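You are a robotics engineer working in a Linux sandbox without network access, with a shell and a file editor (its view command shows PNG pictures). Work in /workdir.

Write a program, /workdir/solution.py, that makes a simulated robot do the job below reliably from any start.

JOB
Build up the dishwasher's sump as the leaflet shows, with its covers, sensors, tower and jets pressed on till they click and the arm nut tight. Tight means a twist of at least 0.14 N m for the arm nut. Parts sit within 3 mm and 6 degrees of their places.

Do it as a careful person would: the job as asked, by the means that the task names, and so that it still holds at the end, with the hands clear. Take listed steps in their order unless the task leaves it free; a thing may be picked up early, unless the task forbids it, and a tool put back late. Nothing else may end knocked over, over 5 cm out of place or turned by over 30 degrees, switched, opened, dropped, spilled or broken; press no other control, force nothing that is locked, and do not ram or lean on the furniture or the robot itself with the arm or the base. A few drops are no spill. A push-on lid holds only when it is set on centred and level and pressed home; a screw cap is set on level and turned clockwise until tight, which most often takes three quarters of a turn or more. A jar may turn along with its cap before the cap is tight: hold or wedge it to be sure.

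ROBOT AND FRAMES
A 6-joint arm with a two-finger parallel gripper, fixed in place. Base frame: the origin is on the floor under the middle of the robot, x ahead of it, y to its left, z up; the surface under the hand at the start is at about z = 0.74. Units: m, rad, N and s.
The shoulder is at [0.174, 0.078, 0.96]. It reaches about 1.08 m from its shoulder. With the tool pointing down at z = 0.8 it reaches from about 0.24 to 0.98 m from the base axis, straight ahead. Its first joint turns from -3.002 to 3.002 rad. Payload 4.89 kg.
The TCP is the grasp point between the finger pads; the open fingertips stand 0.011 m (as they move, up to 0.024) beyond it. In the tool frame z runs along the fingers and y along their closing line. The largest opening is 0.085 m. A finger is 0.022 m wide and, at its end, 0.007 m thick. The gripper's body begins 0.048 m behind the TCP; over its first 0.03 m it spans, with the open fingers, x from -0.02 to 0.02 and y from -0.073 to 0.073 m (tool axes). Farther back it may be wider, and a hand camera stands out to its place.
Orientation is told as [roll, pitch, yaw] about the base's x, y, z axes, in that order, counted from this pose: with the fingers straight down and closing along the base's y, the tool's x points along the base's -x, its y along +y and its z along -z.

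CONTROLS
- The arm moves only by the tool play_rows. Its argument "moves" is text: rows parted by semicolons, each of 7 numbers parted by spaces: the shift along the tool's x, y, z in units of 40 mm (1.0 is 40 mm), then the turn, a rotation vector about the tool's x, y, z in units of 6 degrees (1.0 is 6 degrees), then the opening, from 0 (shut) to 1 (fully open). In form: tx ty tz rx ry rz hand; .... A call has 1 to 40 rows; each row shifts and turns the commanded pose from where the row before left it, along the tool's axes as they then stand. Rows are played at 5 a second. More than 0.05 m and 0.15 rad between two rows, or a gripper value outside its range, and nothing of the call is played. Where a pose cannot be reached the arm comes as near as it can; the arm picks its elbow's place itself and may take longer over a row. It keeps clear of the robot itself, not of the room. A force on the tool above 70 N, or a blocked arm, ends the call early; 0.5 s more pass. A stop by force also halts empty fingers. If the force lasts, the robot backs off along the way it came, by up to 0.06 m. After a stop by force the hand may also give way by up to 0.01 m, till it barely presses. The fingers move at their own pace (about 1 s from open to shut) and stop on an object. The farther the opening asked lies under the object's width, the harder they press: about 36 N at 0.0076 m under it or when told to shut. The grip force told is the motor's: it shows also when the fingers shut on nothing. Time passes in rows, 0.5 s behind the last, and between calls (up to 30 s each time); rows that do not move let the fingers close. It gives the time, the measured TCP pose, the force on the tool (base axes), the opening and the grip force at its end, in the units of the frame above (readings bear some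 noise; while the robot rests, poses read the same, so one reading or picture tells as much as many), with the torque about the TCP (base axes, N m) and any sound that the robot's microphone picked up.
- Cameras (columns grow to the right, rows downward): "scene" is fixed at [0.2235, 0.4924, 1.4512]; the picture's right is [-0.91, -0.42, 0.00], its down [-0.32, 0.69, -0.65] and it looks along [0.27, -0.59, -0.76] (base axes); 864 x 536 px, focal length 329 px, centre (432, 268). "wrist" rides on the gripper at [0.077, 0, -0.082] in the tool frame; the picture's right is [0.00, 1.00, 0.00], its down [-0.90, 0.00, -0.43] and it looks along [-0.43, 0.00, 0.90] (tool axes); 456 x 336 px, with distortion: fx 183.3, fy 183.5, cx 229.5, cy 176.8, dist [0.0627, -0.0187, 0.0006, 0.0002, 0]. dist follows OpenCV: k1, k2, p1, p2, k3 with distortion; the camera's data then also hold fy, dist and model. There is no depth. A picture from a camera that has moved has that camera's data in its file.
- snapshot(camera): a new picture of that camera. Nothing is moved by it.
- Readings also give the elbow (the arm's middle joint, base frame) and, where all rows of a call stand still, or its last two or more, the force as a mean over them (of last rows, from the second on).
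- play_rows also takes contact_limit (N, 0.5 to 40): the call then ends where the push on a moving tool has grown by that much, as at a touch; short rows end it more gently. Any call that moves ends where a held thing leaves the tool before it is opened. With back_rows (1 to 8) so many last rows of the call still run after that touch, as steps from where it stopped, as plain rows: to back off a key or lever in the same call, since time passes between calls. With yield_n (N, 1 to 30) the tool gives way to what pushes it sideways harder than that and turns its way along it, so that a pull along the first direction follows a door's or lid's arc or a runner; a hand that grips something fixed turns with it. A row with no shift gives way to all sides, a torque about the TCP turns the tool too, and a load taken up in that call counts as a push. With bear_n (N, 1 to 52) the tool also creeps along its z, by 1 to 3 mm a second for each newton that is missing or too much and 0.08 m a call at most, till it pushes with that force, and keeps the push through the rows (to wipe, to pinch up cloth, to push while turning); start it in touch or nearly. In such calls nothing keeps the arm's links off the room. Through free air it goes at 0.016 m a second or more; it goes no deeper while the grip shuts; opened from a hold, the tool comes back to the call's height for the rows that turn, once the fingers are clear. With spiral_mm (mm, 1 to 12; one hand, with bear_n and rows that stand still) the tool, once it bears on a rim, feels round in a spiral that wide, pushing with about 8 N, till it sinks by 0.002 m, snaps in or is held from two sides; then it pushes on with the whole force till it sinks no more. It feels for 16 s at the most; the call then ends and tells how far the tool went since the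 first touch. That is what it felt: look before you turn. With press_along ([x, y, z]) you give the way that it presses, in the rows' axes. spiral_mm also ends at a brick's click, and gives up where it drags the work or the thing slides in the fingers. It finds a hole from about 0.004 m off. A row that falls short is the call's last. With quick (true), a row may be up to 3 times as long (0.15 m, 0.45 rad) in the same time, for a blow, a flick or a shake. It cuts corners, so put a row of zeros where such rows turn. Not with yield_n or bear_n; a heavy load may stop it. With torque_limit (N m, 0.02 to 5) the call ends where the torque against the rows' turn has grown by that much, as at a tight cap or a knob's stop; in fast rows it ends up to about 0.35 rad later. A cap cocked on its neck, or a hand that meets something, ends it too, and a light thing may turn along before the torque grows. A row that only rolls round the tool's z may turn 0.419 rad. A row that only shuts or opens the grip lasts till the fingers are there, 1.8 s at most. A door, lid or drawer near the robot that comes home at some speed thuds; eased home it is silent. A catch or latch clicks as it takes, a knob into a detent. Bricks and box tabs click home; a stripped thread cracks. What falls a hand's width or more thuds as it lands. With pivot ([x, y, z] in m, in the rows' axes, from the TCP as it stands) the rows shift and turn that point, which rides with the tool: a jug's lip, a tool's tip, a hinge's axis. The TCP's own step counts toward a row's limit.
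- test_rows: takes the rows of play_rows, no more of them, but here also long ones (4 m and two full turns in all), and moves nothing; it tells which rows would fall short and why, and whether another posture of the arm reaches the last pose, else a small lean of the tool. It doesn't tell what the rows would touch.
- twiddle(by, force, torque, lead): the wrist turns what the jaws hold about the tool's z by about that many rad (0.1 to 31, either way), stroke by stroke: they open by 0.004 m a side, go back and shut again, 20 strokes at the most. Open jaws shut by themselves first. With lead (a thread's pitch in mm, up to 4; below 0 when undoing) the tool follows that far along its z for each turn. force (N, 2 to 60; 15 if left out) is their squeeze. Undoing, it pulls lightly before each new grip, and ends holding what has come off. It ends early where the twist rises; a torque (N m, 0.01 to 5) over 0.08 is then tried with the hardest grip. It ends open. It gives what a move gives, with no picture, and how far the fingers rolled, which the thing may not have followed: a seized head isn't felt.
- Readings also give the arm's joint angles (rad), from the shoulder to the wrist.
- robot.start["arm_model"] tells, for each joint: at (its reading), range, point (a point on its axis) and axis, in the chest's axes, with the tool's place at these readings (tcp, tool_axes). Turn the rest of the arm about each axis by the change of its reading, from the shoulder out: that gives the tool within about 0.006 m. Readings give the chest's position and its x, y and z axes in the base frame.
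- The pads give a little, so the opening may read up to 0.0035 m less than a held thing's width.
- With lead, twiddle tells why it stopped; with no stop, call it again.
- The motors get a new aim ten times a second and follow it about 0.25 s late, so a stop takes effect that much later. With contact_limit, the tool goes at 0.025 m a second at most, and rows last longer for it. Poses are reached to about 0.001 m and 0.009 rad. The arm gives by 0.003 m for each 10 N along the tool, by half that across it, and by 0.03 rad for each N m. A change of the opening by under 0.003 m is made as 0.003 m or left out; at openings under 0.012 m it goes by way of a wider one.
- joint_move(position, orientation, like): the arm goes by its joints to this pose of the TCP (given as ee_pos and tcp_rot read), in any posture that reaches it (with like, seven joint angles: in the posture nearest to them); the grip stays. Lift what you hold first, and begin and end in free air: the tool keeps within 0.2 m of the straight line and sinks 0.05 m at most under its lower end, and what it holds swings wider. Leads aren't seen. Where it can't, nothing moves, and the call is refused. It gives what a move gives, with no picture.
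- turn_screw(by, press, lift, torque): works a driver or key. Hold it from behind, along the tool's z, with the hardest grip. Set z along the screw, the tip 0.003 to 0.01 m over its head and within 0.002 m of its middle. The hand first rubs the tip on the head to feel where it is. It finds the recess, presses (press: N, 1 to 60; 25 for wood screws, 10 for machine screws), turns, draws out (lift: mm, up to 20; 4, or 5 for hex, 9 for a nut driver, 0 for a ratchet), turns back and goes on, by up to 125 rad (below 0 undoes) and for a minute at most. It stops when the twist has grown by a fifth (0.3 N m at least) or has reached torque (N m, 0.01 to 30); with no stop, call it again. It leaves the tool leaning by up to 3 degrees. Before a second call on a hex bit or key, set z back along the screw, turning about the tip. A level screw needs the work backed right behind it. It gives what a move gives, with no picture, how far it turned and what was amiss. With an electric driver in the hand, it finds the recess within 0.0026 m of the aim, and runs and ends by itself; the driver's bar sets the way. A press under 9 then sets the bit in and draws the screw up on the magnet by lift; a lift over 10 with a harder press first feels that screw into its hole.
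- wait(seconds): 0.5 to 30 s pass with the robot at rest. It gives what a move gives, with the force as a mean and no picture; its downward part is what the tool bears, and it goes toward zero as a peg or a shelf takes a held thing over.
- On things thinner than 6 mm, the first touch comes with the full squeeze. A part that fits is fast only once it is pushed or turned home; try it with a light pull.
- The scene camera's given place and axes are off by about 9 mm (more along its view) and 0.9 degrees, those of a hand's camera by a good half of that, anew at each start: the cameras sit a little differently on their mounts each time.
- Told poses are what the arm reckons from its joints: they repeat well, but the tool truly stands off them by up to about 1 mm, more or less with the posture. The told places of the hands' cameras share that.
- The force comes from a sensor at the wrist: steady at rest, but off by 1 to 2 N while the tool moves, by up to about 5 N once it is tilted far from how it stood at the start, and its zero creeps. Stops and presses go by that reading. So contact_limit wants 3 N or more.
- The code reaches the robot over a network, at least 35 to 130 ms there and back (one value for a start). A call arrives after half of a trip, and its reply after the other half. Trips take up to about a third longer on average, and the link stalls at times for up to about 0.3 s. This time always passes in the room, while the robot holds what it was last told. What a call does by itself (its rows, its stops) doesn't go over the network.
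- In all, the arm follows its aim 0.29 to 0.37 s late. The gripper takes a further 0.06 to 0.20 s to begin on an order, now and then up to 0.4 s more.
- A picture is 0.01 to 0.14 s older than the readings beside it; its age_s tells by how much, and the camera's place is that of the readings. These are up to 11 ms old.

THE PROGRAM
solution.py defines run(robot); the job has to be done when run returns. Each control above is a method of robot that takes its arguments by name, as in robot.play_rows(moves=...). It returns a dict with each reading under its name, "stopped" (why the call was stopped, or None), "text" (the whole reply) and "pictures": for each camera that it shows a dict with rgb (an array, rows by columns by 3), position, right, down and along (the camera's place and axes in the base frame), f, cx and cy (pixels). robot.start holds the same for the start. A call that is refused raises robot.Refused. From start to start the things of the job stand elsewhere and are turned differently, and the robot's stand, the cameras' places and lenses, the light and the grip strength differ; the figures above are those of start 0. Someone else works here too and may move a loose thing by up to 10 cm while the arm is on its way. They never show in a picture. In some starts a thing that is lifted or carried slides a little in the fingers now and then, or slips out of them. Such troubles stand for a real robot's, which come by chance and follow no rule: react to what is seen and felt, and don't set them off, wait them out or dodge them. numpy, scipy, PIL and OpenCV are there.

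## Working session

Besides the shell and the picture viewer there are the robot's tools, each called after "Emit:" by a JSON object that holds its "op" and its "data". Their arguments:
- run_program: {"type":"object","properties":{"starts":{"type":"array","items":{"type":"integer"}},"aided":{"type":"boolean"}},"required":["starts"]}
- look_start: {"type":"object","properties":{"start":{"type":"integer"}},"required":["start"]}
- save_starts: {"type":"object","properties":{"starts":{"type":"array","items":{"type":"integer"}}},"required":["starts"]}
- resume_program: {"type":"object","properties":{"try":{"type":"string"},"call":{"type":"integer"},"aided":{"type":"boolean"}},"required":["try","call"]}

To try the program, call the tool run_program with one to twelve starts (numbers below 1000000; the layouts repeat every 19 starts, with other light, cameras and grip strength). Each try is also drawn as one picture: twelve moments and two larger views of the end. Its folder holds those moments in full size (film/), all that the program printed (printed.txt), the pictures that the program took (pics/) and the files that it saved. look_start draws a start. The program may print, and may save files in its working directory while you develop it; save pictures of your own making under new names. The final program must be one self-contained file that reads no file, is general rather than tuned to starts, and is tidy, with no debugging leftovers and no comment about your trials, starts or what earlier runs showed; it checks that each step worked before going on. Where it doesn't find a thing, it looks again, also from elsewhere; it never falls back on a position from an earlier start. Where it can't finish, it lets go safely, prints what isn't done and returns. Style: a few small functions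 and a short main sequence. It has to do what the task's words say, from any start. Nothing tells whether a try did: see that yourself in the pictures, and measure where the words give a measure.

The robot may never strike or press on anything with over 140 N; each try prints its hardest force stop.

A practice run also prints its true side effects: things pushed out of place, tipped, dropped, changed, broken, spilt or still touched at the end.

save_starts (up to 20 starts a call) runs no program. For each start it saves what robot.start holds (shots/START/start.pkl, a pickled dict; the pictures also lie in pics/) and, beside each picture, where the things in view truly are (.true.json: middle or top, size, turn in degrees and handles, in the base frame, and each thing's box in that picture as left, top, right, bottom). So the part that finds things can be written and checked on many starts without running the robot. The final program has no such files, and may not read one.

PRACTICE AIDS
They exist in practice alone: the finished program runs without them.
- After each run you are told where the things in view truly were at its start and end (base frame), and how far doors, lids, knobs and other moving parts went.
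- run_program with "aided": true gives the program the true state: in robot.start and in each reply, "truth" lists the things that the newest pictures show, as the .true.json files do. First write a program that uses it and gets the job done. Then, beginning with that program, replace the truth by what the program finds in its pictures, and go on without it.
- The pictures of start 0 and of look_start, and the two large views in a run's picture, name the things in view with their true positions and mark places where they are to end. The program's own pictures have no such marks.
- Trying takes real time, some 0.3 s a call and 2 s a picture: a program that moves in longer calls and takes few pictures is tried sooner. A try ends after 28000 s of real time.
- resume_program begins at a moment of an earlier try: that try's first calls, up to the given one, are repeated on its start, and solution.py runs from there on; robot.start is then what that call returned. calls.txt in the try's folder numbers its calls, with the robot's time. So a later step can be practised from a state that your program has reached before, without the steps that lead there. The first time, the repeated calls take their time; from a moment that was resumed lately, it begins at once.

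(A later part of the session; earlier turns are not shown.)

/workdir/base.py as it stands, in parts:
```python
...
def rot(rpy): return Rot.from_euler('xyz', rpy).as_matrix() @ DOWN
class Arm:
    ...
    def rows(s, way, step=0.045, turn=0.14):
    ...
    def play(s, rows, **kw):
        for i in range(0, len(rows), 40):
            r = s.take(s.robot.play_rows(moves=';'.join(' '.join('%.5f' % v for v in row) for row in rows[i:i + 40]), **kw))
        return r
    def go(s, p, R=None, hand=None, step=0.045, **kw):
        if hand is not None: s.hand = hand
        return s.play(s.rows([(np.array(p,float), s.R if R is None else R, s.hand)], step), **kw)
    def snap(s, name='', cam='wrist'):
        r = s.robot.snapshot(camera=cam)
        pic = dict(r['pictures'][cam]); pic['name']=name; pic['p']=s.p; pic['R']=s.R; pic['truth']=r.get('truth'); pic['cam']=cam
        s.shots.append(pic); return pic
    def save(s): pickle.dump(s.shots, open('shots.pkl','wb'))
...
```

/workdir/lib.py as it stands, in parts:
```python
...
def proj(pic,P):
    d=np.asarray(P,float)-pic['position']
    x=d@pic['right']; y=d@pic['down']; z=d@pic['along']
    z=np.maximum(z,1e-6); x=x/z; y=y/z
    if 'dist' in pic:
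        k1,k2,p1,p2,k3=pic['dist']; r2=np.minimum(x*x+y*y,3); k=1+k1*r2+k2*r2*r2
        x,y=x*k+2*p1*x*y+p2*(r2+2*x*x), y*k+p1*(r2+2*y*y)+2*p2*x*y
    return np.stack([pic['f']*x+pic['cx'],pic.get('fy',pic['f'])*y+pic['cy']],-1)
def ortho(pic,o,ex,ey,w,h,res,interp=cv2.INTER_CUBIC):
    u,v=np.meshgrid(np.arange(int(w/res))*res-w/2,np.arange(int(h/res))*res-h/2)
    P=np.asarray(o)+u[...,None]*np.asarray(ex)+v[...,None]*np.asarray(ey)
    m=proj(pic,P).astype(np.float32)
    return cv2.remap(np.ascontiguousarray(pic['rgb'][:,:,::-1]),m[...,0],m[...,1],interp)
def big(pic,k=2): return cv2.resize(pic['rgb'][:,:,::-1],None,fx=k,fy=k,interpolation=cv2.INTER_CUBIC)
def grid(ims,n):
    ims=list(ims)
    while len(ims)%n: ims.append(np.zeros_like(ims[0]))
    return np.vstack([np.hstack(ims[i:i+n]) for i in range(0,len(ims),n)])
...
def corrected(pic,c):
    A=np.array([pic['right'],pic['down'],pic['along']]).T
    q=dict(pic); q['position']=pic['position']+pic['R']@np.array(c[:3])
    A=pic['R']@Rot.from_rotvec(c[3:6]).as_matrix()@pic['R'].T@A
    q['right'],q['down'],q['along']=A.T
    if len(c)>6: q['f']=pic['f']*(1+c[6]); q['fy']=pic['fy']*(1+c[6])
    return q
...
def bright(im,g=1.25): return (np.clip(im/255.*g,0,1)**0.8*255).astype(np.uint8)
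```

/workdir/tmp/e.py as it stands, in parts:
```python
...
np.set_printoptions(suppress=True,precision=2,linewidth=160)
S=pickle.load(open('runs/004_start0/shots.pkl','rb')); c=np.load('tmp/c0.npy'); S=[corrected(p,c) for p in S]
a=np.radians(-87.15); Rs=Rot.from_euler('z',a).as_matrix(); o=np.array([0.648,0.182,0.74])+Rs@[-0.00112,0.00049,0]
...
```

View /workdir/tmp/a.jpg

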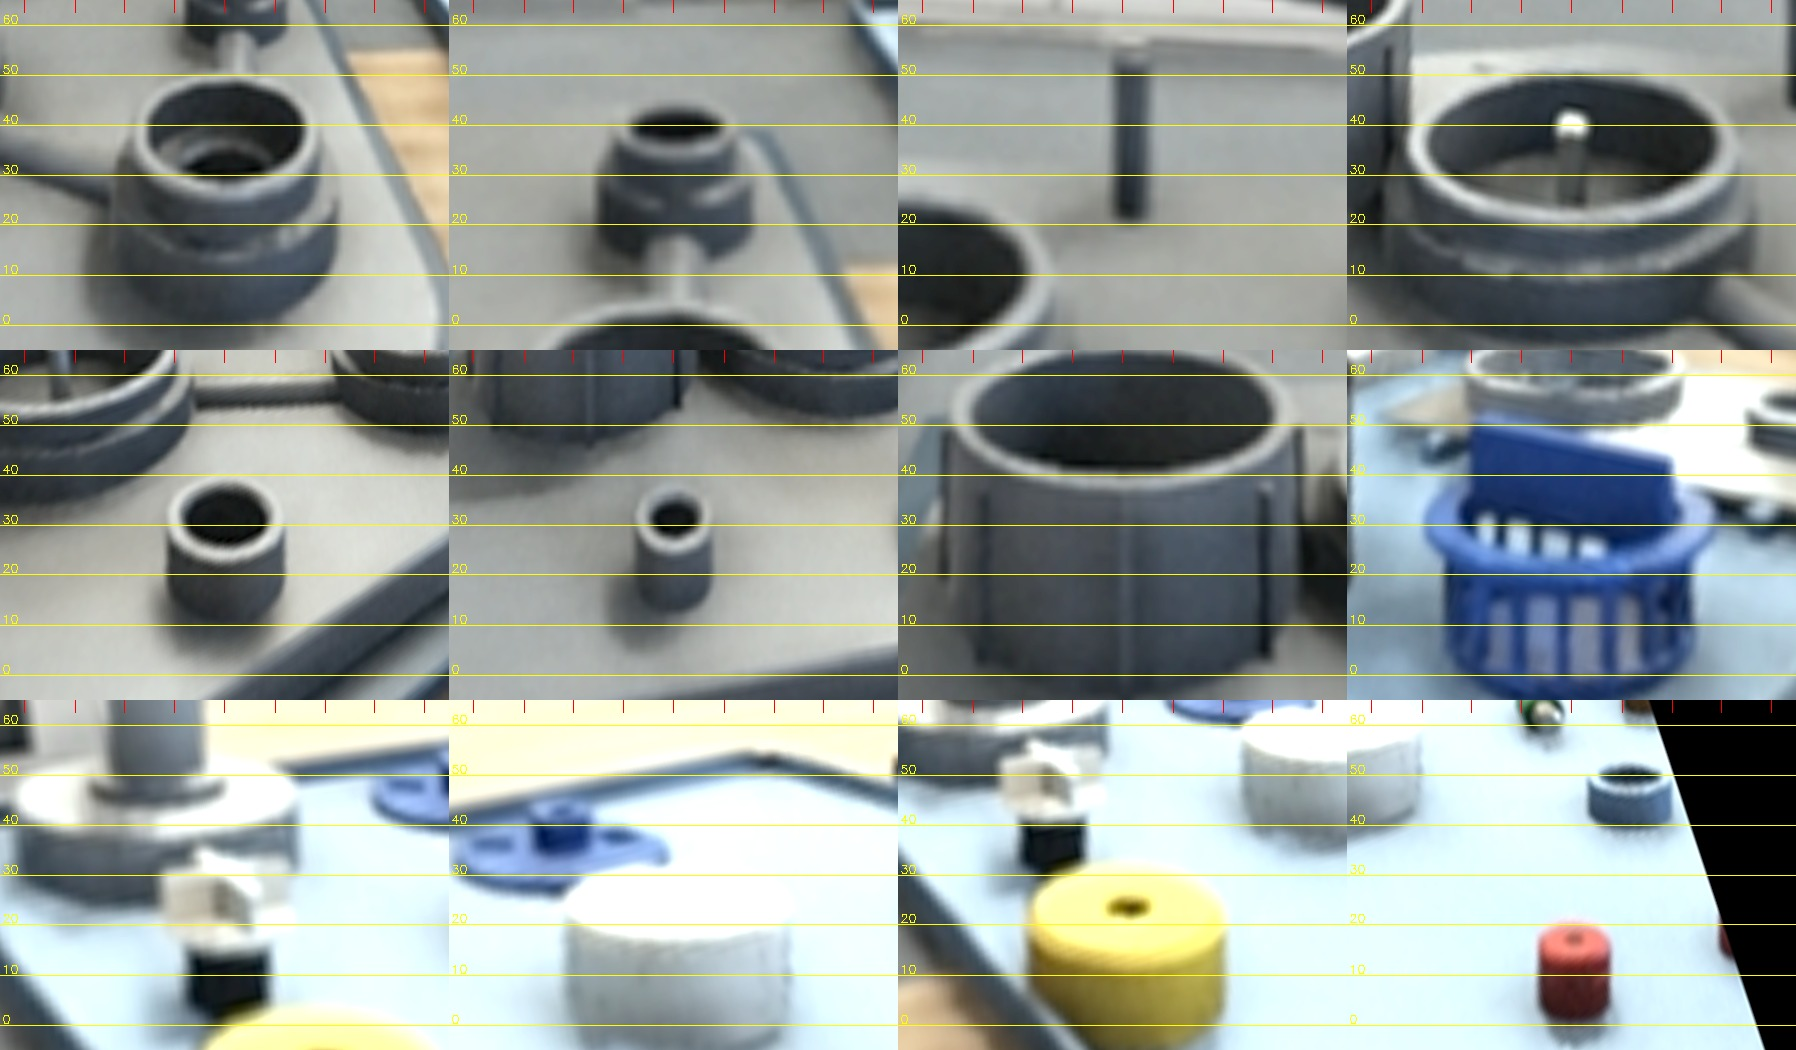

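```bash
cd /workdir; cat >> base.py <<'E'
import os
def show(tag,r):
    extra=[l for l in r['text'].split('\n') if not l.startswith(('clock','ee_pos','tcp_rot','force:','wrist_torque','finger_gap','gripper_force','joint','elbow','chest'))]
    print(tag,'t%.1f'%r['clock'],r['ee_pos'],'F',r['force'],'gap',r['finger_gap'],r['gripper_force'],*extra)
def tip(w): return 0.011+np.sqrt(0.05715**2-(w/2-0.0049)**2)-0.04304
SO=np.array([0.6474,0.1824,0.74]); SA=np.radians(-87.15)
def SP(x,y,z): return SO+Rot.from_euler('z',SA).apply(np.array([x,y,z])/1000)
E
cat base.py > solution.py; cat >> solution.py <<'E'
def run(robot):
    a = Arm(robot); t0=time.time()
    R0=rot([0,0,0])
    a.go([0.48,0.1,0.80], R0)
    for i in range(3): show('zero',a.play([[0,0,0,0,0,0,1]]))
    for i in range(3): show('+0.4',a.play([[0.01,0,0,0,0,0,1]]))
    for w in (0.085,0.06,0.04,0.02,0.0):
        a.go([0.48,0.1,0.745+tip(w)],R0,hand=w/0.085); a.go(a.p)
        show('touch %.3f'%w,a.go(a.p-[0,0,0.012],step=0.001,contact_limit=4))
    print('wall',time.time()-t0)
    a.go([0.48,0.1,0.84],R0)
    for n,x,y,z in (('plate',40,-60,20),('sensor',5,-72,31),('drain',88,-65,39),('valve',100,30,39),('stem',36,70,55),('pin',0,0,40),('well',-108,0,54)):
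        p=SP(x,y,z)+[0,0,tip(0)]
        a.play(a.rows([(np.r_[a.p[:2],0.825],R0,0),(np.r_[p[:2],0.825],R0,0),(p+[0,0,0.004],R0,0)]))
        show(n,a.go(a.p-[0,0,0.012],step=0.001,contact_limit=4))
    a.go(np.r_[a.p[:2],0.86])
    print('wall',time.time()-t0)
    def job(name,xy,foot,w,tipz,seat,entry,bear,yaw=0):
        R=rot([0,0,np.radians(yaw)]); op=min(1,(w+0.016)/0.085)
        z=foot+tipz+tip(w)
        a.play(a.rows([(np.r_[a.p[:2],0.86],a.R,a.hand),(np.r_[xy,0.86],R,op),(np.r_[xy,z+0.025],R,op)])); a.hand=op; a.snap(name+' pre')
        a.go(np.r_[xy,z],R); a.go(np.r_[xy,z],R)
        show(name+' grip',a.go(a.p,hand=max(0,(w-0.006)/0.085)))
        off=a.p[2]-foot
        p=SP(*seat,entry)+[0,0,off+0.003]
        a.play(a.rows([(np.r_[a.p[:2],0.86],R,a.hand),(np.r_[p[:2],0.86],R,a.hand),(p,R,a.hand)])); show('over',a.go(p,R)); a.snap(name+' over')
        show('down',a.go(p-[0,0,0.045],R,step=0.0025,contact_limit=5)); print('foot at',round((a.p[2]-off-0.74)*1000,1))
        if bear:
            show('bear',a.play([[0,0,0,0,0,0,a.hand]]*8,bear_n=bear)); print('foot at',round((a.p[2]-off-0.74)*1000,1))
        a.go(a.p,hand=(w+0.008)/0.085); a.go(a.p+[0,0,0.04]); pic=a.snap(name+' done')
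        print([(t['centre'],t['tilt'],t['yaw'],t['foot_top_z']) for t in pic['truth'] if t['name']==name],'wall',time.time()-t0)
    job('flood float',(0.664,-0.013),0.744,0.040,0.005,(36,70),55,0)
    job('drain rotor',(0.730,-0.028),0.744,0.027,0.020,(88,-48),39,0)
    job('check valve',(0.612,-0.233),0.744,0.018,0.020,(100,30),39,0)
    job('float stop',(0.668,-0.299),0.740,0.017,0.003,(36,70),55,25)
    job('drain cover',(0.727,-0.111),0.744,0.045,0.005,(88,-48),48,25)
    job('valve cap',(0.767,-0.320),0.740,0.032,0.005,(100,30),48,25)
    a.save()
E
```

```text
(no output)
```

Emit:
{"op": "run_program", "data": {"starts": [0], "aided": true}}

```text
start 0: the program ran to its end; ended at 161 s after 113 calls; force stops 0; side effects: none; picture: runs/005_start0/film.png
truly, at the start (base frame, m): dishwasher sump middle [0.648, 0.182, 0.767], turned -87.0 degrees; check valve middle [0.612, -0.233, 0.757], turned 26.0 degrees; drain rotor middle [0.73, -0.028, 0.758], turned -90.0 degrees; flood float middle [0.664, -0.013, 0.754], turned 49.0 degrees; diverter gear middle [0.824, -0.283, 0.744], turned 13.0 degrees; diverter disc middle [0.818, -0.145, 0.751], turned -90.0 degrees; fine filter middle [0.671, 0.481, 0.768], turned -109.0 degrees; flat screen middle [0.805, 0.44, 0.758], turned -90.0 degrees; coarse filter middle [0.685, 0.398, 0.766], turned -90.0 degrees; arm bearing middle [0.59, 0.519, 0.747], turned 93.0 degrees; short spray arm middle [0.71, 0.568, 0.755], turned 0.0 degrees; valve cap middle [0.767, -0.32, 0.75], turned -39.0 degrees; drain cover middle [0.727, -0.111, 0.754], turned 169.0 degrees; float stop middle [0.668, -0.299, 0.747], turned 151.0 degrees; soil sensor middle [0.708, -0.231, 0.757], turned -3.0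 degrees; heat probe middle [0.72, -0.19, 0.751], turned 80.0 degrees
truly, at the end (base frame, m): dishwasher sump middle [0.648, 0.182, 0.767], turned -87.0 degrees; flood float middle [0.719, 0.15, 0.77], turned 48.0 degrees; diverter disc middle [0.818, -0.145, 0.751], turned -90.0 degrees; fine filter middle [0.671, 0.481, 0.768], turned -109.0 degrees; flat screen middle [0.805, 0.44, 0.758], turned -90.0 degrees; coarse filter middle [0.685, 0.398, 0.766], turned -90.0 degrees; arm bearing middle [0.59, 0.519, 0.747], turned 93.0 degrees; short spray arm middle [0.71, 0.568, 0.755], turned 0.0 degrees; valve cap middle [0.683, 0.083, 0.783], turned -43.0 degrees; drain cover middle [0.604, 0.092, 0.783], turned 167.0 degrees; float stop middle [0.72, 0.15, 0.793], turned 156.0 degrees; soil sensor middle [0.708, -0.231, 0.757], turned -3.0 degrees; heat probe middle [0.721, -0.188, 0.751], turned 53.0 degrees; spray tower middle [0.815, -0.048, 0.788], turned -90.0 degrees; arm nut middle [0.592, 0.44, 0.751], turned -90.0 degrees; end jet middle [0.606, -0.074, 0.75], turned -115.0 degrees
s on the row's line, as far along as the tool got
foot at 20.0
[([0.603, 0.092, 0.774], 0, -90.0, [0.76, 0.787])] wall 353.78079891204834
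check valve grip t97.2 [0.6121, -0.2327, 0.7888] F [-0.7, -0.3, 0.4] gap 0.0171 16.7 mean force: [-0.85, -0.41, 0.59]
over t100.9 [0.682, 0.0841, 0.8273] F [-0.7, -0.4, 0.1] gap 0.0171 17.0
down t103.8 [0.6822, 0.0838, 0.8048] F [-0.6, 0.0, 0.4] gap 0.0171 17.1 stopped in row 12: the force on the tool changed by as much as was asked; the commanded pose now lies on the row's line, as far along as the tool got
foot at 20.0
[([0.682, 0.084, 0.773], 0, 26.0, [0.76, 0.787])] wall 420.94813203811646
float stop grip t112.8 [0.6675, -0.2989, 0.7672] F [-0.8, 0.2, -0.6] gap 0.0168 21.2 mean force: [-0.43, -0.24, -0.25]
over t117.3 [0.7197, 0.1495, 0.8253] F [-0.5, 0.1, -0.4] gap 0.0168 20.8
down t119.0 [0.7196, 0.1495, 0.8199] F [-0.5, -0.4, -0.3] gap 0.0168 20.8 stopped in row 5: the force on the tool changed by as much as was asked; the commanded pose now lies on the row's line, as far along as the tool got
foot at 52.7
bear t121.2 [0.7203, 0.15, 0.8044] F [-2.7, 0.2, 17.8] gap 0.0164 20.2 mean force: [-3.2, 0.15, 13.03]
foot at 37.2
[([0.72, 0.15, 0.793], 0, 156.0, [0.786, 0.8])] wall 507.93857979774475
drain cover grip t129.8 [0.7272, -0.1107, 0.7713] F [-0.8, -0.8, 0.1] gap 0.0441 20.6 mean force: [-0.64, -0.81, 0.1]
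over t133.3 [0.604, 0.092, 0.8183] F [0.0, -0.2, 0.3] gap 0.0441 21.3
down t135.9 [0.6039, 0.0919, 0.8006] F [-0.7, -0.1, 0.2] gap 0.0441 20.9 stopped in row 10: the force on the tool changed by as much as was asked; the commanded pose now lies on the row's line, as far along as the tool got
foot at 33.3
bear t138.2 [0.6044, 0.0924, 0.7949] F [-2.6, 1.2, 20.7] gap 0.0441 20.8 mean force: [-3.28, 1.11, 18.44] heard: snap
foot at 27.6
[([0.604, 0.092, 0.783], 0, 167.0, [0.772, 0.793])] wall 605.1245274543762
valve cap grip t149.8 [0.7675, -0.3199, 0.7697] F [-0.5, -1.1, 0.0] gap 0.0315 21.0 mean force: [-0.65, -0.98, 0.23]
over t154.2 [0.6824, 0.0836, 0.8205] F [-0.3, 0.1, 0.1] gap 0.0315 20.8
down t156.3 [0.6825, 0.0838, 0.8083] F [-0.3, -0.2, -0.3] gap 0.0315 20.7 stopped in row 7: the force on the tool changed by as much as was asked; the commanded pose now lies on the row's line, as far along as the tool got
foot at 38.6
bear t158.5 [0.6837, 0.084, 0.7955] F [-3.2, 1.0, 19.5] gap 0.0315 20.5 mean force: [-2.71, 0.68, 14.6]
foot at 25.8
[([0.683, 0.083, 0.783], 0, -43.0, [0.773, 0.793])] wall 702.4377708435059
```

```bash
cd /workdir; head -42 runs/005_start0/printed.txt | cut -c1-150; tail -12 runs/005_start0/calls.txt | cut -c1-200; python3 - <<'E'
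from lib import *
S=pickle.load(open('runs/005_start0/shots.pkl','rb'))
cv2.imwrite('tmp/a.jpg',grid([bright(big(p,2))[290:590,306:606] for p in S],6),[1,92])
E
```

```text
zero t4.3 [0.4797, 0.0998, 0.7995] F [-0.5, -0.9, 0.6] gap 0.0851 0.0 mean force: [-0.4, -0.81, 0.43]
zero t5.2 [0.4797, 0.0998, 0.7995] F [-0.6, -0.8, 0.6] gap 0.0851 0.1 mean force: [-0.41, -0.81, 0.39]
zero t6.1 [0.4797, 0.0998, 0.7995] F [-0.3, -0.5, 0.4] gap 0.0851 0.0 mean force: [-0.39, -0.83, 0.4]
+0.4 t6.9 [0.4797, 0.0998, 0.7995] F [-0.5, -0.6, 0.6] gap 0.0851 0.1
+0.4 t7.8 [0.4789, 0.0996, 0.7992] F [-0.2, -0.6, -0.1] gap 0.0851 0.2
+0.4 t8.7 [0.4789, 0.0996, 0.7992] F [-0.1, -0.6, -0.3] gap 0.0851 0.1
touch 0.085 t12.7 [0.4799, 0.0996, 0.7509] F [0.0, -0.4, 0.6] gap 0.0851 0.0 stopped in row 9: the force on the tool changed by as much as was asked; 
touch 0.060 t17.3 [0.4793, 0.1005, 0.7587] F [-0.3, -0.4, 0.3] gap 0.0605 0.1 stopped in row 8: the force on the tool changed by as much as was asked;
touch 0.040 t21.9 [0.4804, 0.1, 0.7624] F [-0.5, -0.1, 0.1] gap 0.0403 0.0 stopped in row 9: the force on the tool changed by as much as was asked; th
touch 0.020 t26.6 [0.4803, 0.1001, 0.7641] F [-0.4, -0.5, 1.1] gap 0.0203 0.1 stopped in row 9: the force on the tool changed by as much as was asked;
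touch 0.000 t31.6 [0.4802, 0.0999, 0.764] F [-0.8, -0.8, 0.4] gap 0.0 26.2 stopped in row 10: the force on the tool changed by as much as was asked; t
wall 98.89152002334595
plate t36.7 [0.589, 0.14, 0.7842] F [-0.8, -0.5, 0.4] gap 0.0 26.1 stopped in row 9: the force on the tool changed by as much as was asked; the comman
sensor t40.0 [0.5762, 0.1739, 0.7961] F [-0.7, -0.7, 0.4] gap 0.0 26.0 stopped in row 8: the force on the tool changed by as much as was asked; the co
drain t43.5 [0.5869, 0.091, 0.804] F [-0.4, -0.3, 0.5] gap 0.0 26.2 stopped in row 7: the force on the tool changed by as much as was asked; the comma
valve t47.3 [0.6824, 0.0845, 0.8038] F [-0.2, -0.6, 0.3] gap 0.0 26.0 stopped in row 8: the force on the tool changed by as much as was asked; the com
stem t51.4 [0.7191, 0.1499, 0.8179] F [-0.4, -0.4, 0.7] gap 0.0 26.1 stopped in row 10: the force on the tool changed by as much as was asked; the com
pin t55.1 [0.6462, 0.1824, 0.8049] F [-0.3, -0.6, 0.0] gap 0.0 26.1 stopped in row 9: the force on the tool changed by as much as was asked; the comma
well t59.0 [0.6424, 0.2903, 0.8191] F [-0.2, -0.9, 0.4] gap 0.0 26.4 stopped in row 7: the force on the tool changed by as much as was asked; the comm
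wall 207.5556128025055
flood float grip t66.2 [0.6647, -0.013, 0.7745] F [-2.2, 2.4, 5.7] gap 0.0392 20.6 mean force: [-1.72, 1.56, 4.37]
over t70.8 [0.7188, 0.1501, 0.8284] F [-0.7, -0.5, -0.1] gap 0.0392 21.2
down t75.0 [0.7192, 0.1501, 0.7905] F [-0.8, -0.4, 0.1] gap 0.0392 20.7 stopped in row 18: the force on the tool changed by as much as was asked; the 
foot at 20.0
[([0.719, 0.15, 0.77], 0, 48.0, [0.76, 0.78])] wall 292.93143343925476
drain rotor grip t82.7 [0.7307, -0.028, 0.7889] F [-0.5, -0.3, -0.1] gap 0.0269 20.8 mean force: [-0.65, -0.4, -0.02]
over t85.8 [0.6039, 0.0917, 0.8267] F [-0.9, 0.1, 0.3] gap 0.0269 21.0
down t88.6 [0.6041, 0.0922, 0.8049] F [-0.1, 0.0, 0.8] gap 0.0269 21.3 stopped in row 11: the force on the tool changed by as much as was asked; the c
foot at 20.0
[([0.603, 0.092, 0.774], 0, -90.0, [0.76, 0.787])] wall 353.78079891204834
check valve grip t97.2 [0.6121, -0.2327, 0.7888] F [-0.7, -0.3, 0.4] gap 0.0171 16.7 mean force: [-0.85, -0.41, 0.59]
over t100.9 [0.682, 0.0841, 0.8273] F [-0.7, -0.4, 0.1] gap 0.0171 17.0
down t103.8 [0.6822, 0.0838, 0.8048] F [-0.6, 0.0, 0.4] gap 0.0171 17.1 stopped in row 12: the force on the tool changed by as much as was asked; the 
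foot at 20.0
[([0.682, 0.084, 0.773], 0, 26.0, [0.76, 0.787])] wall 420.94813203811646
float stop grip t112.8 [0.6675, -0.2989, 0.7672] F [-0.8, 0.2, -0.6] gap 0.0168 21.2 mean force: [-0.43, -0.24, -0.25]
over t117.3 [0.7197, 0.1495, 0.8253] F [-0.5, 0.1, -0.4] gap 0.0168 20.8
down t119.0 [0.7196, 0.1495, 0.8199] F [-0.5, -0.4, -0.3] gap 0.0168 20.8 stopped in row 5: the force on the tool changed by as much as was asked; the
foot at 52.7
bear t121.2 [0.7203, 0.15, 0.8044] F [-2.7, 0.2, 17.8] gap 0.0164 20.2 mean force: [-3.2, 0.15, 13.03]
foot at 37.2
[([0.72, 0.15, 0.793], 0, 156.0, [0.786, 0.8])] wall 507.93857979774475
102 146.1 s snapshot
103 146.9 s play_rows
104 147.8 s play_rows
105 149.8 s play_rows
106 153.3 s play_rows
107 154.2 s play_rows
108 154.2 s snapshot
109 156.3 s play_rows
110 158.5 s play_rows
111 160.2 s play_rows
112 161.1 s play_rows
113 161.1 s snapshot
```

View /workdir/tmp/a.jpg

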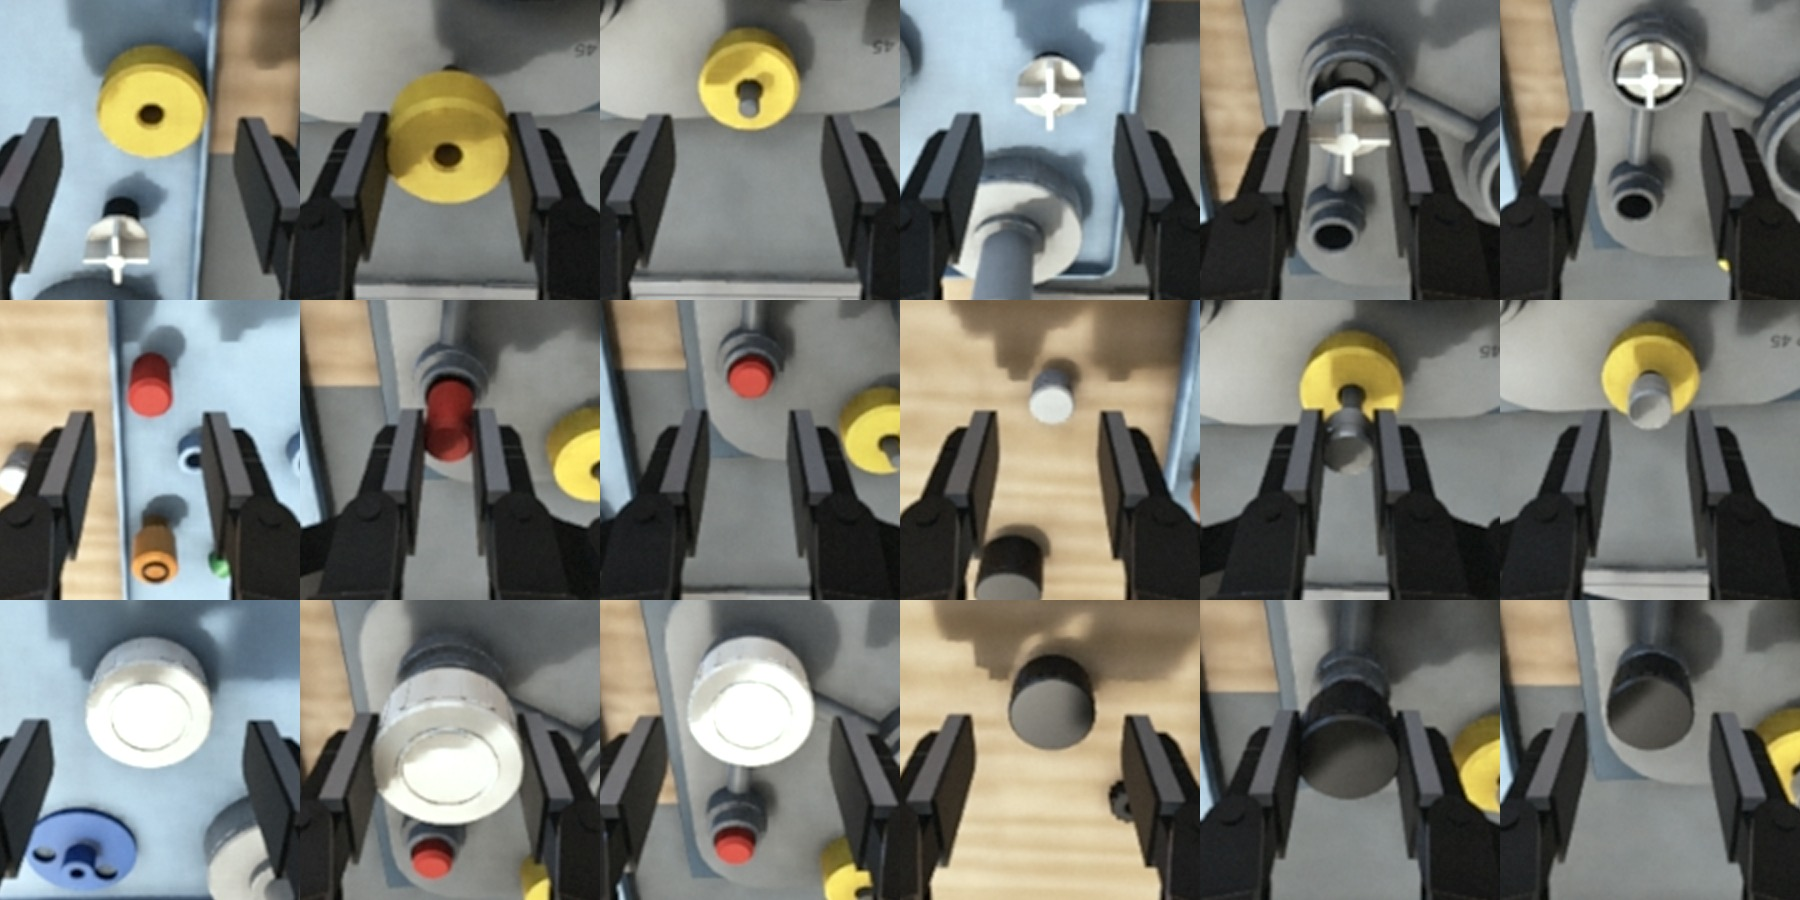

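View /workdir/runs/005_start0/film.png

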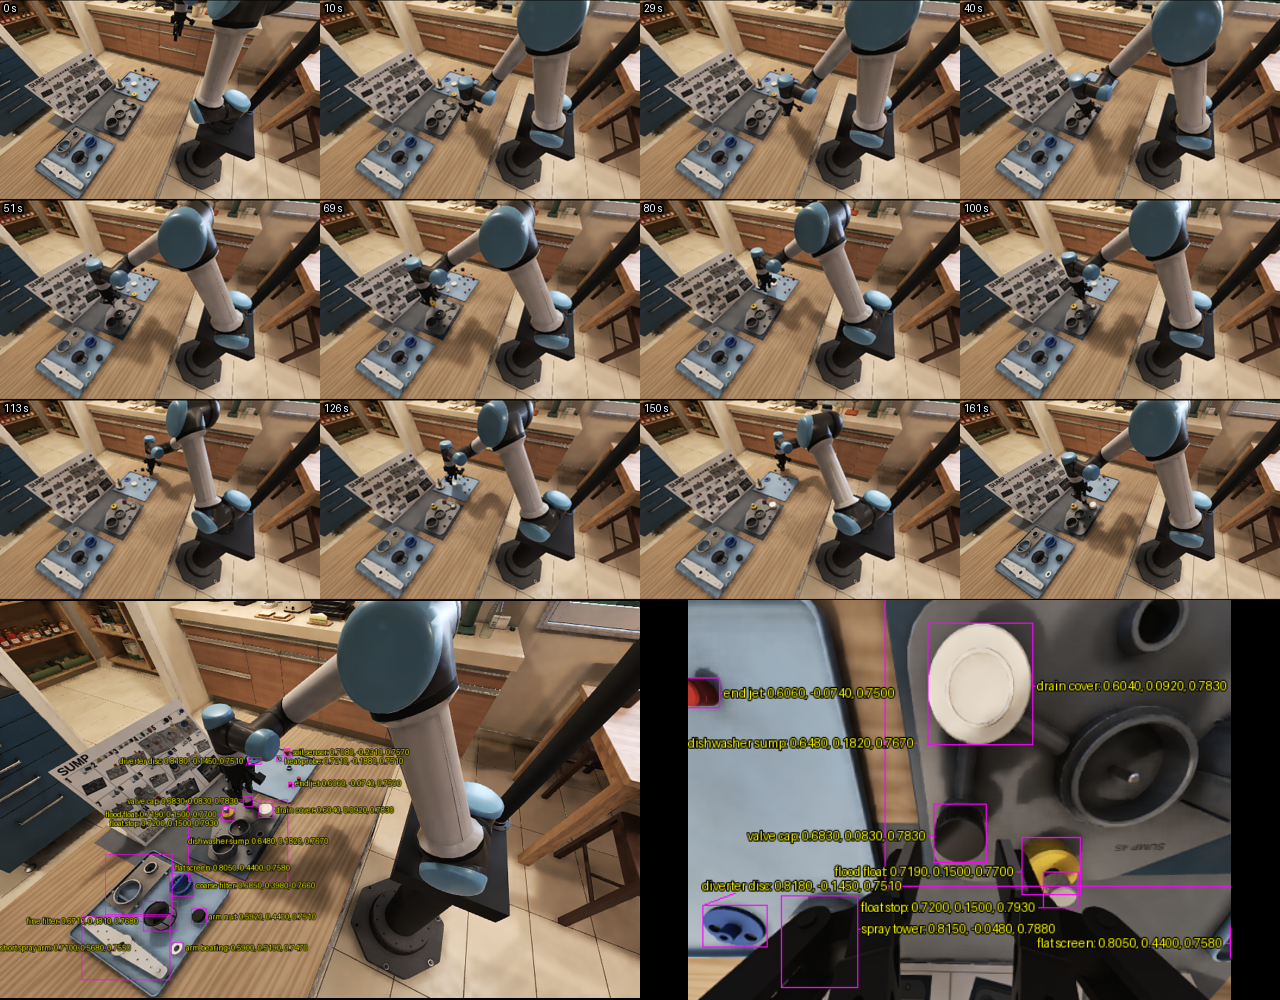

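```bash
cd /workdir; cat >> lib.py <<'E'
def load0(run):
    S=pickle.load(open(f'runs/{run}/shots.pkl','rb')); c=np.load('tmp/c0.npy'); out=[]
    for p in S:
        if p['cam']=='wrist':
            p=corrected(p,c); p['position']=p['position']-[0.001,0.0007,0.0]
        out.append(p)
    return out
def side(p,ctr,w=0.09,h=0.07,res=0.0002,z0=0.74,g=1.2):
    d=np.array([*ctr,0])-p['position']; d[2]=0; d/=np.linalg.norm(d); ex=np.array([d[1],-d[0],0])
    im=bright(ortho(p,[*ctr,z0+h/2-0.005],ex,[0,0,-1],w,h,res),g)
    for z in range(0,int(h*1000)-5,10):
        y=int((h-0.005-z/1000)/res); cv2.line(im,(0,y),(im.shape[1],y),(0,255,255),1); cv2.putText(im,str(z),(2,y-2),0,0.4,(0,255,255))
    for x in range(-40,41,10):
        X=int((w/2+x/1000)/res); cv2.line(im,(X,0),(X,12),(0,0,255),1)
    return im
def top(p,ctr,w=0.09,h=0.07,res=0.0002,g=1.0):
    im=bright(ortho(p,ctr,[0,1,0],[1,0,0],w,h,res),g)
    for k in range(-20,21):
        for j in range(-20,21):
            cv2.circle(im,(int((w/2+k*0.01)/res),int((h/2+j*0.01)/res)),2 if k==j==0 else 1,(0,0,255),-1)
    return im
E
python3 - <<'E'
from lib import *
S=load0('004_start0'); S3=load0('003_start0'); S5=load0('005_start0')
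r1=np.hstack([top(S[19],[0.805,0.44,0.765],0.16,0.10,0.00025),side(S3[1],(0.815,-0.048),0.09,0.10,0.00025,0.744),side(S[15],(0.815,-0.048),0.09,0.10,0.00025,0.744),top(S[24],[0.818,-0.145,0.749],0.09,0.10,0.00025)])
r2=np.hstack([top(S[17],[0.59,0.568,0.758],0.05,0.10,0.00025),top(S[17],[0.59,0.568,0.766],0.05,0.10,0.00025),top(S[21],[0.71,0.568,0.761],0.06,0.10,0.00025),top(S[22],[0.616,-0.09,0.757],0.09,0.10,0.00025),top(S[26],[0.715,-0.20,0.751],0.09,0.10,0.00025),top(S[18],[0.685,0.398,0.788],0.09,0.10,0.00025)])
w=min(r1.shape[1],r2.shape[1])
cv2.imwrite('tmp/a.jpg',np.vstack([r1[:,:w],r2[:,:w]]),[1,92])
d=pickle.load(open('shots/4/start.pkl','rb')); p=d['pictures']['scene']; d2=pickle.load(open('shots/2/start.pkl','rb'))['pictures']['scene']
cv2.imwrite('tmp/b.jpg',np.hstack([bright(big(p,3),2)[0:660,1150:1800],bright(big(d2,3),2)[0:660,1750:2400]]))
E
```

```text
(no output)
```

View /workdir/tmp/a.jpg

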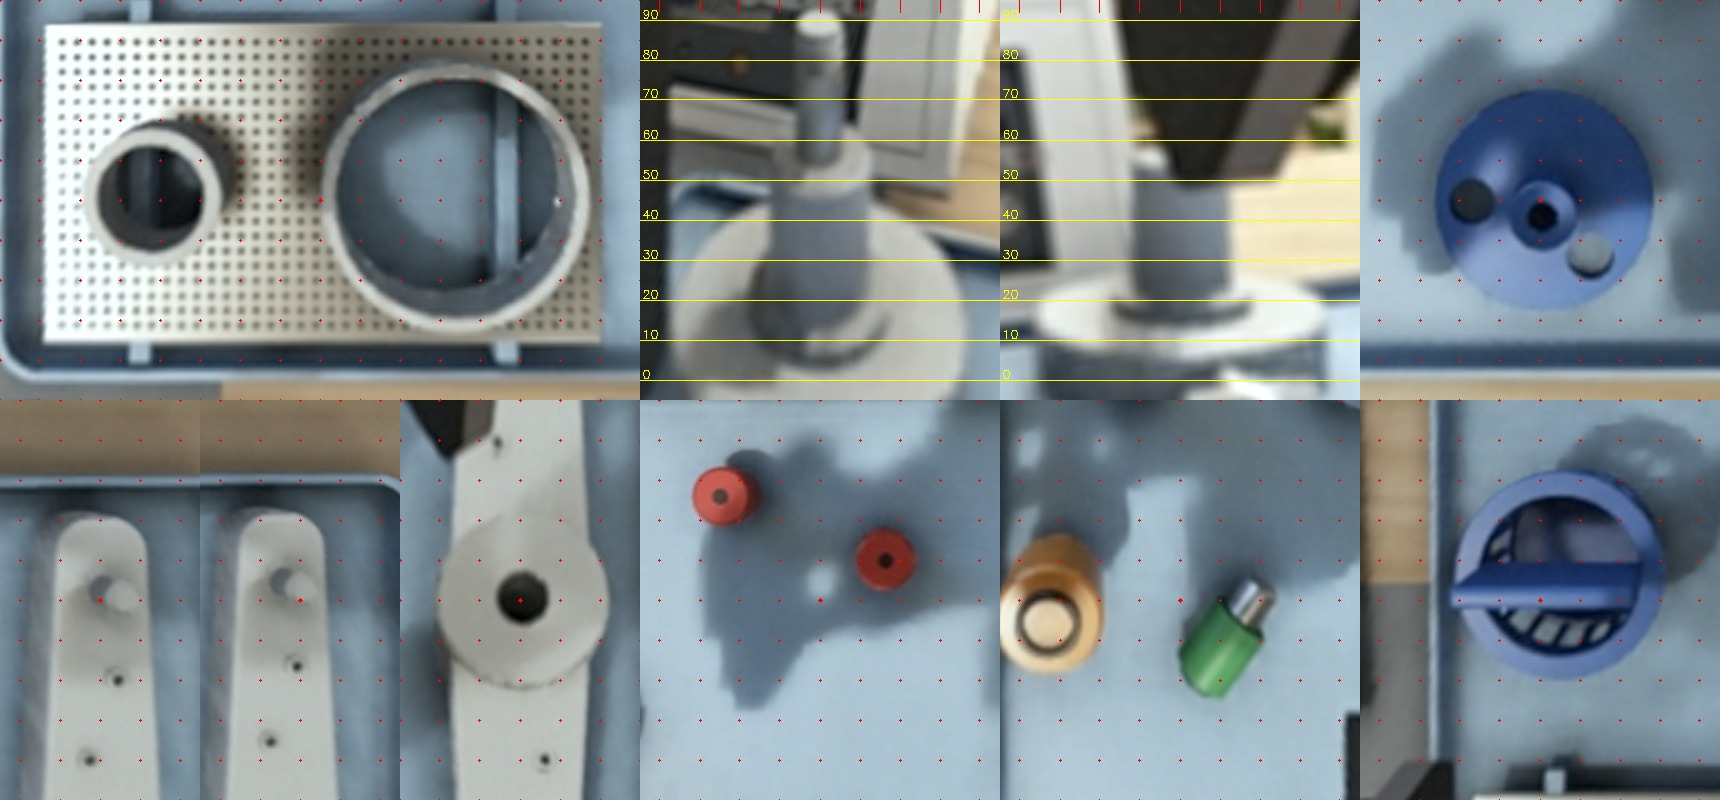

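View /workdir/tmp/b.jpg

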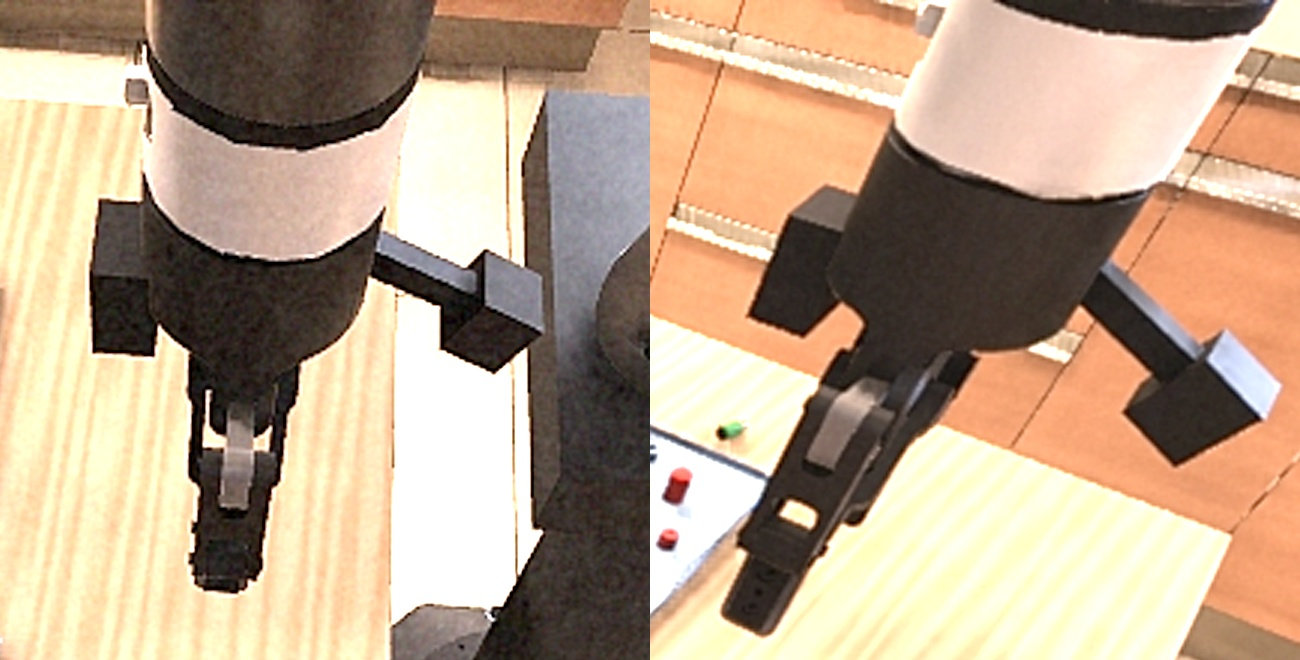

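```bash
cd /workdir; sed -i 's/^def tip(w):.*/def tip(w): return np.interp(w,[0,0.02,0.04,0.06,0.085],[0.024,0.0241,0.0224,0.0187,0.011])/' base.py
cat >> base.py <<'E'
def truth(pic,name): return [(t['centre'],t['tilt'],t['yaw'],t['foot_top_z']) for t in pic['truth'] if t['name']==name]
def yawR(d): return rot([0,0,np.radians(d)])
def grab(a,name,xy,foot,w,tipz,yaw=0,hard=False,high=0.86,extra=0.016):
    R=yawR(yaw); op=min(1,(w+extra)/0.085); z=foot+tipz+tip(w)
    a.play(a.rows([(np.r_[a.p[:2],high],a.R,a.hand),(np.r_[xy,high],R,op),(np.r_[xy,min(high,z+0.035)],R,op)])); a.hand=op; a.snap(name+' pre')
    a.go(np.r_[xy,z],R,step=0.02)
    show(name+' grip',a.go(np.r_[xy,z],R,hand=max(0,(w-(0.012 if hard else 0.006))/0.085)))
    return a.p[2]-foot
def put(a,name,off,seat,entry,yaw,w,press=0,high=0.86,depth=0.045):
    R=yawR(yaw); p=SP(*seat,entry)+[0,0,off+0.003]; high=max(high,p[2]+0.003)
    a.play(a.rows([(np.r_[a.p[:2],high],a.R,a.hand),(np.r_[p[:2],high],R,a.hand),(p,R,a.hand)])); show('over',a.go(p,R)); a.snap(name+' over')
    show('down',a.go(p-[0,0,depth],R,step=0.004,contact_limit=5)); print('foot at',round((a.p[2]-off-0.74)*1000,1))
    if press:
        for k in range(press):
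            r=a.play([[0,0,0.1,0,0,0,a.hand]]); show('press',r); print('foot at',round((a.p[2]-off-0.74)*1000,1))
            if 'heard' in r['text']: break
        a.play([[0,0,-0.1*(k+0.5),0,0,0,a.hand]])
        return 'heard' in r['text']
    return True
def leave(a,name,w,up=0.04):
    h=min(1,(w+0.008)/0.085); a.play(a.rows([(a.p,a.R,h),(a.p+[0,0,up],a.R,h)])); a.hand=h; print(name,truth(a.snap(name+' done'),name))
def push(a,name,xy,topz):
    p=np.r_[xy,topz+0.024+0.003]; a.go(p+[0,0,0.01],hand=0); a.go(p)
    show('touch',a.go(p-[0,0,0.015],step=0.003,contact_limit=5))
    for k in range(4):
        r=a.play([[0,0,0.1,0,0,0,0]]); show('push',r)
        if 'heard' in r['text']: break
    a.go(a.p+[0,0,0.05]); print(name,truth(a.snap(name+' pushed'),name))
E
cat base.py > solution.py; cat >> solution.py <<'E'
def run(robot):
    a = Arm(robot); t0=time.time()
    n='soil sensor'; off=grab(a,n,(0.708,-0.231),0.744,0.023,0.015,yaw=-90,hard=True,high=0.88)
    ok=put(a,n,off,(5,-72),32,0,0.023,press=3); leave(a,n,0.023)
    if not ok: push(a,n,SP(5,-72,0)[:2],0.79)
    n='diverter gear'; off=grab(a,n,(0.824,-0.283),0.740,0.019,0.002)
    put(a,n,off,(0,0),41,0,0.019); leave(a,n,0.019)
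    n='diverter disc'; off=grab(a,n,(0.818,-0.145),0.744,0.016,0.006,yaw=0,high=0.88)
    put(a,n,off,(0,0),41,2.85,0.016); leave(a,n,0.016)
    n='spray tower'; off=grab(a,n,(0.815,-0.048),0.744,0.024,0.036,hard=True,high=0.89)
    ok=put(a,n,off,(0,0),47,2.85,0.024,press=3); leave(a,n,0.024,0.07)
    if not ok: push(a,n,SP(0,0,0)[:2],0.861)
    n='fine filter'; off=grab(a,n,(0.671,0.481),0.744,0.058,0.038,yaw=-90,high=0.91)
    put(a,n,off,(-76,0),55,-87,0.058,high=0.88); leave(a,n,0.058)
    n='flat screen'; off=grab(a,n,(0.805,0.474),0.752,0.067,0.005,yaw=-90,high=0.91,hard=True)
    put(a,n,off,(-76,0),121,-87.15,0.067,high=0.90,depth=0.075); leave(a,n,0.067)
    a.save()
    n='coarse filter'; off=grab(a,n,(0.685,0.398),0.744,0.005,0.032,yaw=-90,high=0.91)
    put(a,n,off,(-76,0),82,-87.15,0.005,high=0.90); leave(a,n,0.005)
    n='arm bearing'; off=grab(a,n,(0.590,0.519),0.744,0.026,0.0015,yaw=-90,high=0.91)
    put(a,n,off,(0,0),121,0,0.026,high=0.90); leave(a,n,0.026)
    n='short spray arm'; off=grab(a,n,(0.710,0.568),0.744,0.044,0.003,yaw=0,high=0.91,hard=True)
    put(a,n,off,(0,0),121,-87.15,0.044,high=0.90); leave(a,n,0.044)
    n='arm nut'; off=grab(a,n,(0.592,0.440),0.744,0.030,0.003,yaw=0,high=0.93,hard=True)
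    put(a,n,off,(0,0),121,120,0.030,high=0.91)
    print('wall',time.time()-t0)
    a.save()
E
```

```text
(no output)
```

Emit:
{"op": "run_program", "data": {"starts": [0], "aided": true}}

```text
start 0: the program ran to its end; ended at 147 s after 105 calls; force stops 0; side effects: su nut is still touched; picture: runs/006_start0/film.png
truly, at the start (base frame, m): dishwasher sump middle [0.648, 0.182, 0.767], turned -87.0 degrees; check valve middle [0.612, -0.233, 0.757], turned 26.0 degrees; drain rotor middle [0.73, -0.028, 0.758], turned -90.0 degrees; flood float middle [0.664, -0.013, 0.754], turned 49.0 degrees; diverter gear middle [0.824, -0.283, 0.744], turned 13.0 degrees; diverter disc middle [0.818, -0.145, 0.751], turned -90.0 degrees; fine filter middle [0.671, 0.481, 0.768], turned -109.0 degrees; flat screen middle [0.805, 0.44, 0.758], turned -90.0 degrees; coarse filter middle [0.685, 0.398, 0.766], turned -90.0 degrees; arm bearing middle [0.59, 0.519, 0.747], turned 93.0 degrees; short spray arm middle [0.71, 0.568, 0.755], turned 0.0 degrees; valve cap middle [0.767, -0.32, 0.75], turned -39.0 degrees; drain cover middle [0.727, -0.111, 0.754], turned 169.0 degrees; float stop middle [0.668, -0.299, 0.747], turned 151.0 degrees; soil sensor middle [0.708, -0.231, 0.757], turned -3.0 degrees; heat probe middle [0.72, -0.19, 0.751], turned 80.0 degrees
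truly, at the end (base frame, m): dishwasher sump middle [0.647, 0.182, 0.767], turned -87.0 degrees; check valve middle [0.612, -0.233, 0.757], turned 25.0 degrees; drain rotor middle [0.73, -0.028, 0.758], turned -90.0 degrees; flood float middle [0.664, -0.013, 0.754], turned 49.0 degrees; fine filter middle [0.643, 0.259, 0.785], turned -106.0 degrees; flat screen middle [0.644, 0.225, 0.801], turned -87.0 degrees; coarse filter middle [0.643, 0.258, 0.805], turned -87.0 degrees; short spray arm middle [0.646, 0.181, 0.845], turned -87.0 degrees; valve cap middle [0.767, -0.32, 0.75], turned -39.0 degrees; drain cover middle [0.727, -0.111, 0.754], turned 169.0 degrees; soil sensor middle [0.575, 0.173, 0.775], turned 87.0 degrees; heat probe middle [0.721, -0.188, 0.751], turned 53.0 degrees; spray tower middle [0.646, 0.182, 0.816], turned -87.0 degrees; arm nut middle [0.646, 0.182, 0.868], turned 24.0 degrees; end jet middle [0.606, -0.074, 0.75], turned -115.0 degrees; blue filter tray middle [0.71, 0.48, 0.746], turned -90.0 degrees
] gap 0.0581 20.5 stopped in row 12: the force on the tool changed by as much as was asked; the commanded pose now lies on the row's line, as far along as the tool got
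foot at 19.8
fine filter [([0.644, 0.259, 0.785], 0, -106.0, [0.76, 0.809])]
flat screen grip t81.6 [0.8042, 0.4742, 0.7739] F [-0.2, -1.4, 2.0] gap 0.0668 35.9
over t85.2 [0.6446, 0.2587, 0.8857] F [-0.5, -0.6, -0.6] gap 0.0668 35.5
down t89.0 [0.6427, 0.2583, 0.8325] F [-0.8, -0.7, -0.2] gap 0.0668 35.5 stopped in row 16: the force on the tool changed by as much as was asked; the commanded pose now lies on the row's line, as far along as the tool got
foot at 70.6
flat screen [([0.645, 0.226, 0.802], 0, -86.0, [0.795, 0.808])]
coarse filter grip t95.2 [0.6854, 0.3986, 0.7995] F [-0.6, -0.6, 0.6] gap 0.0059 34.2
over t100.0 [0.644, 0.2586, 0.8809] F [-0.4, -0.8, 0.2] gap 0.0059 34.5
down t103.4 [0.6441, 0.2587, 0.8385] F [-0.5, -0.4, 0.9] gap 0.0059 35.0 stopped in row 12: the force on the tool changed by as much as was asked; the commanded pose now lies on the row's line, as far along as the tool got
foot at 43.0
coarse filter [([0.644, 0.258, 0.805], 0, -87.0, [0.783, 0.827])]
arm bearing grip t110.0 [0.5901, 0.5187, 0.7694] F [-0.8, -0.7, 3.0] gap 0.0255 21.6
over t114.7 [0.6463, 0.1824, 0.8888] F [-0.8, -0.1, 0.2] gap 0.0255 20.9
down t117.8 [0.6477, 0.1825, 0.8533] F [-0.5, -0.4, 0.7] gap 0.0255 21.1 stopped in row 12: the force on the tool changed by as much as was asked; the commanded pose now lies on the row's line, as far along as the tool got
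foot at 87.9
arm bearing [([0.647, 0.182, 0.831], 0, -177.0, [0.828, 0.834])]
short spray arm grip t125.2 [0.7088, 0.5683, 0.7681] F [-0.8, -0.8, -0.1] gap 0.0441 35.8
over t129.7 [0.6475, 0.1831, 0.8882] F [-0.9, -1.0, -0.7] gap 0.0441 35.5
down t132.4 [0.6478, 0.1823, 0.8582] F [-0.3, -0.5, 0.6] gap 0.0441 36.1 stopped in row 10: the force on the tool changed by as much as was asked; the commanded pose now lies on the row's line, as far along as the tool got
foot at 94.1
short spray arm [([0.648, 0.181, 0.845], 0, -87.0, [0.834, 0.856])]
arm nut grip t140.0 [0.5922, 0.4395, 0.7708] F [0.0, -0.1, 1.1] gap 0.0301 35.7
over t145.5 [0.646, 0.1826, 0.8908] F [-0.6, -0.9, 0.4] gap 0.0297 36.0
down t146.8 [0.6461, 0.1823, 0.8873] F [0.1, -0.4, 1.0] gap 0.0297 36.4 stopped in row 3: the force on the tool changed by as much as was asked; the commanded pose now lies on the row's line, as far along as the tool got
foot at 120.5
wall 494.24780678749084
```

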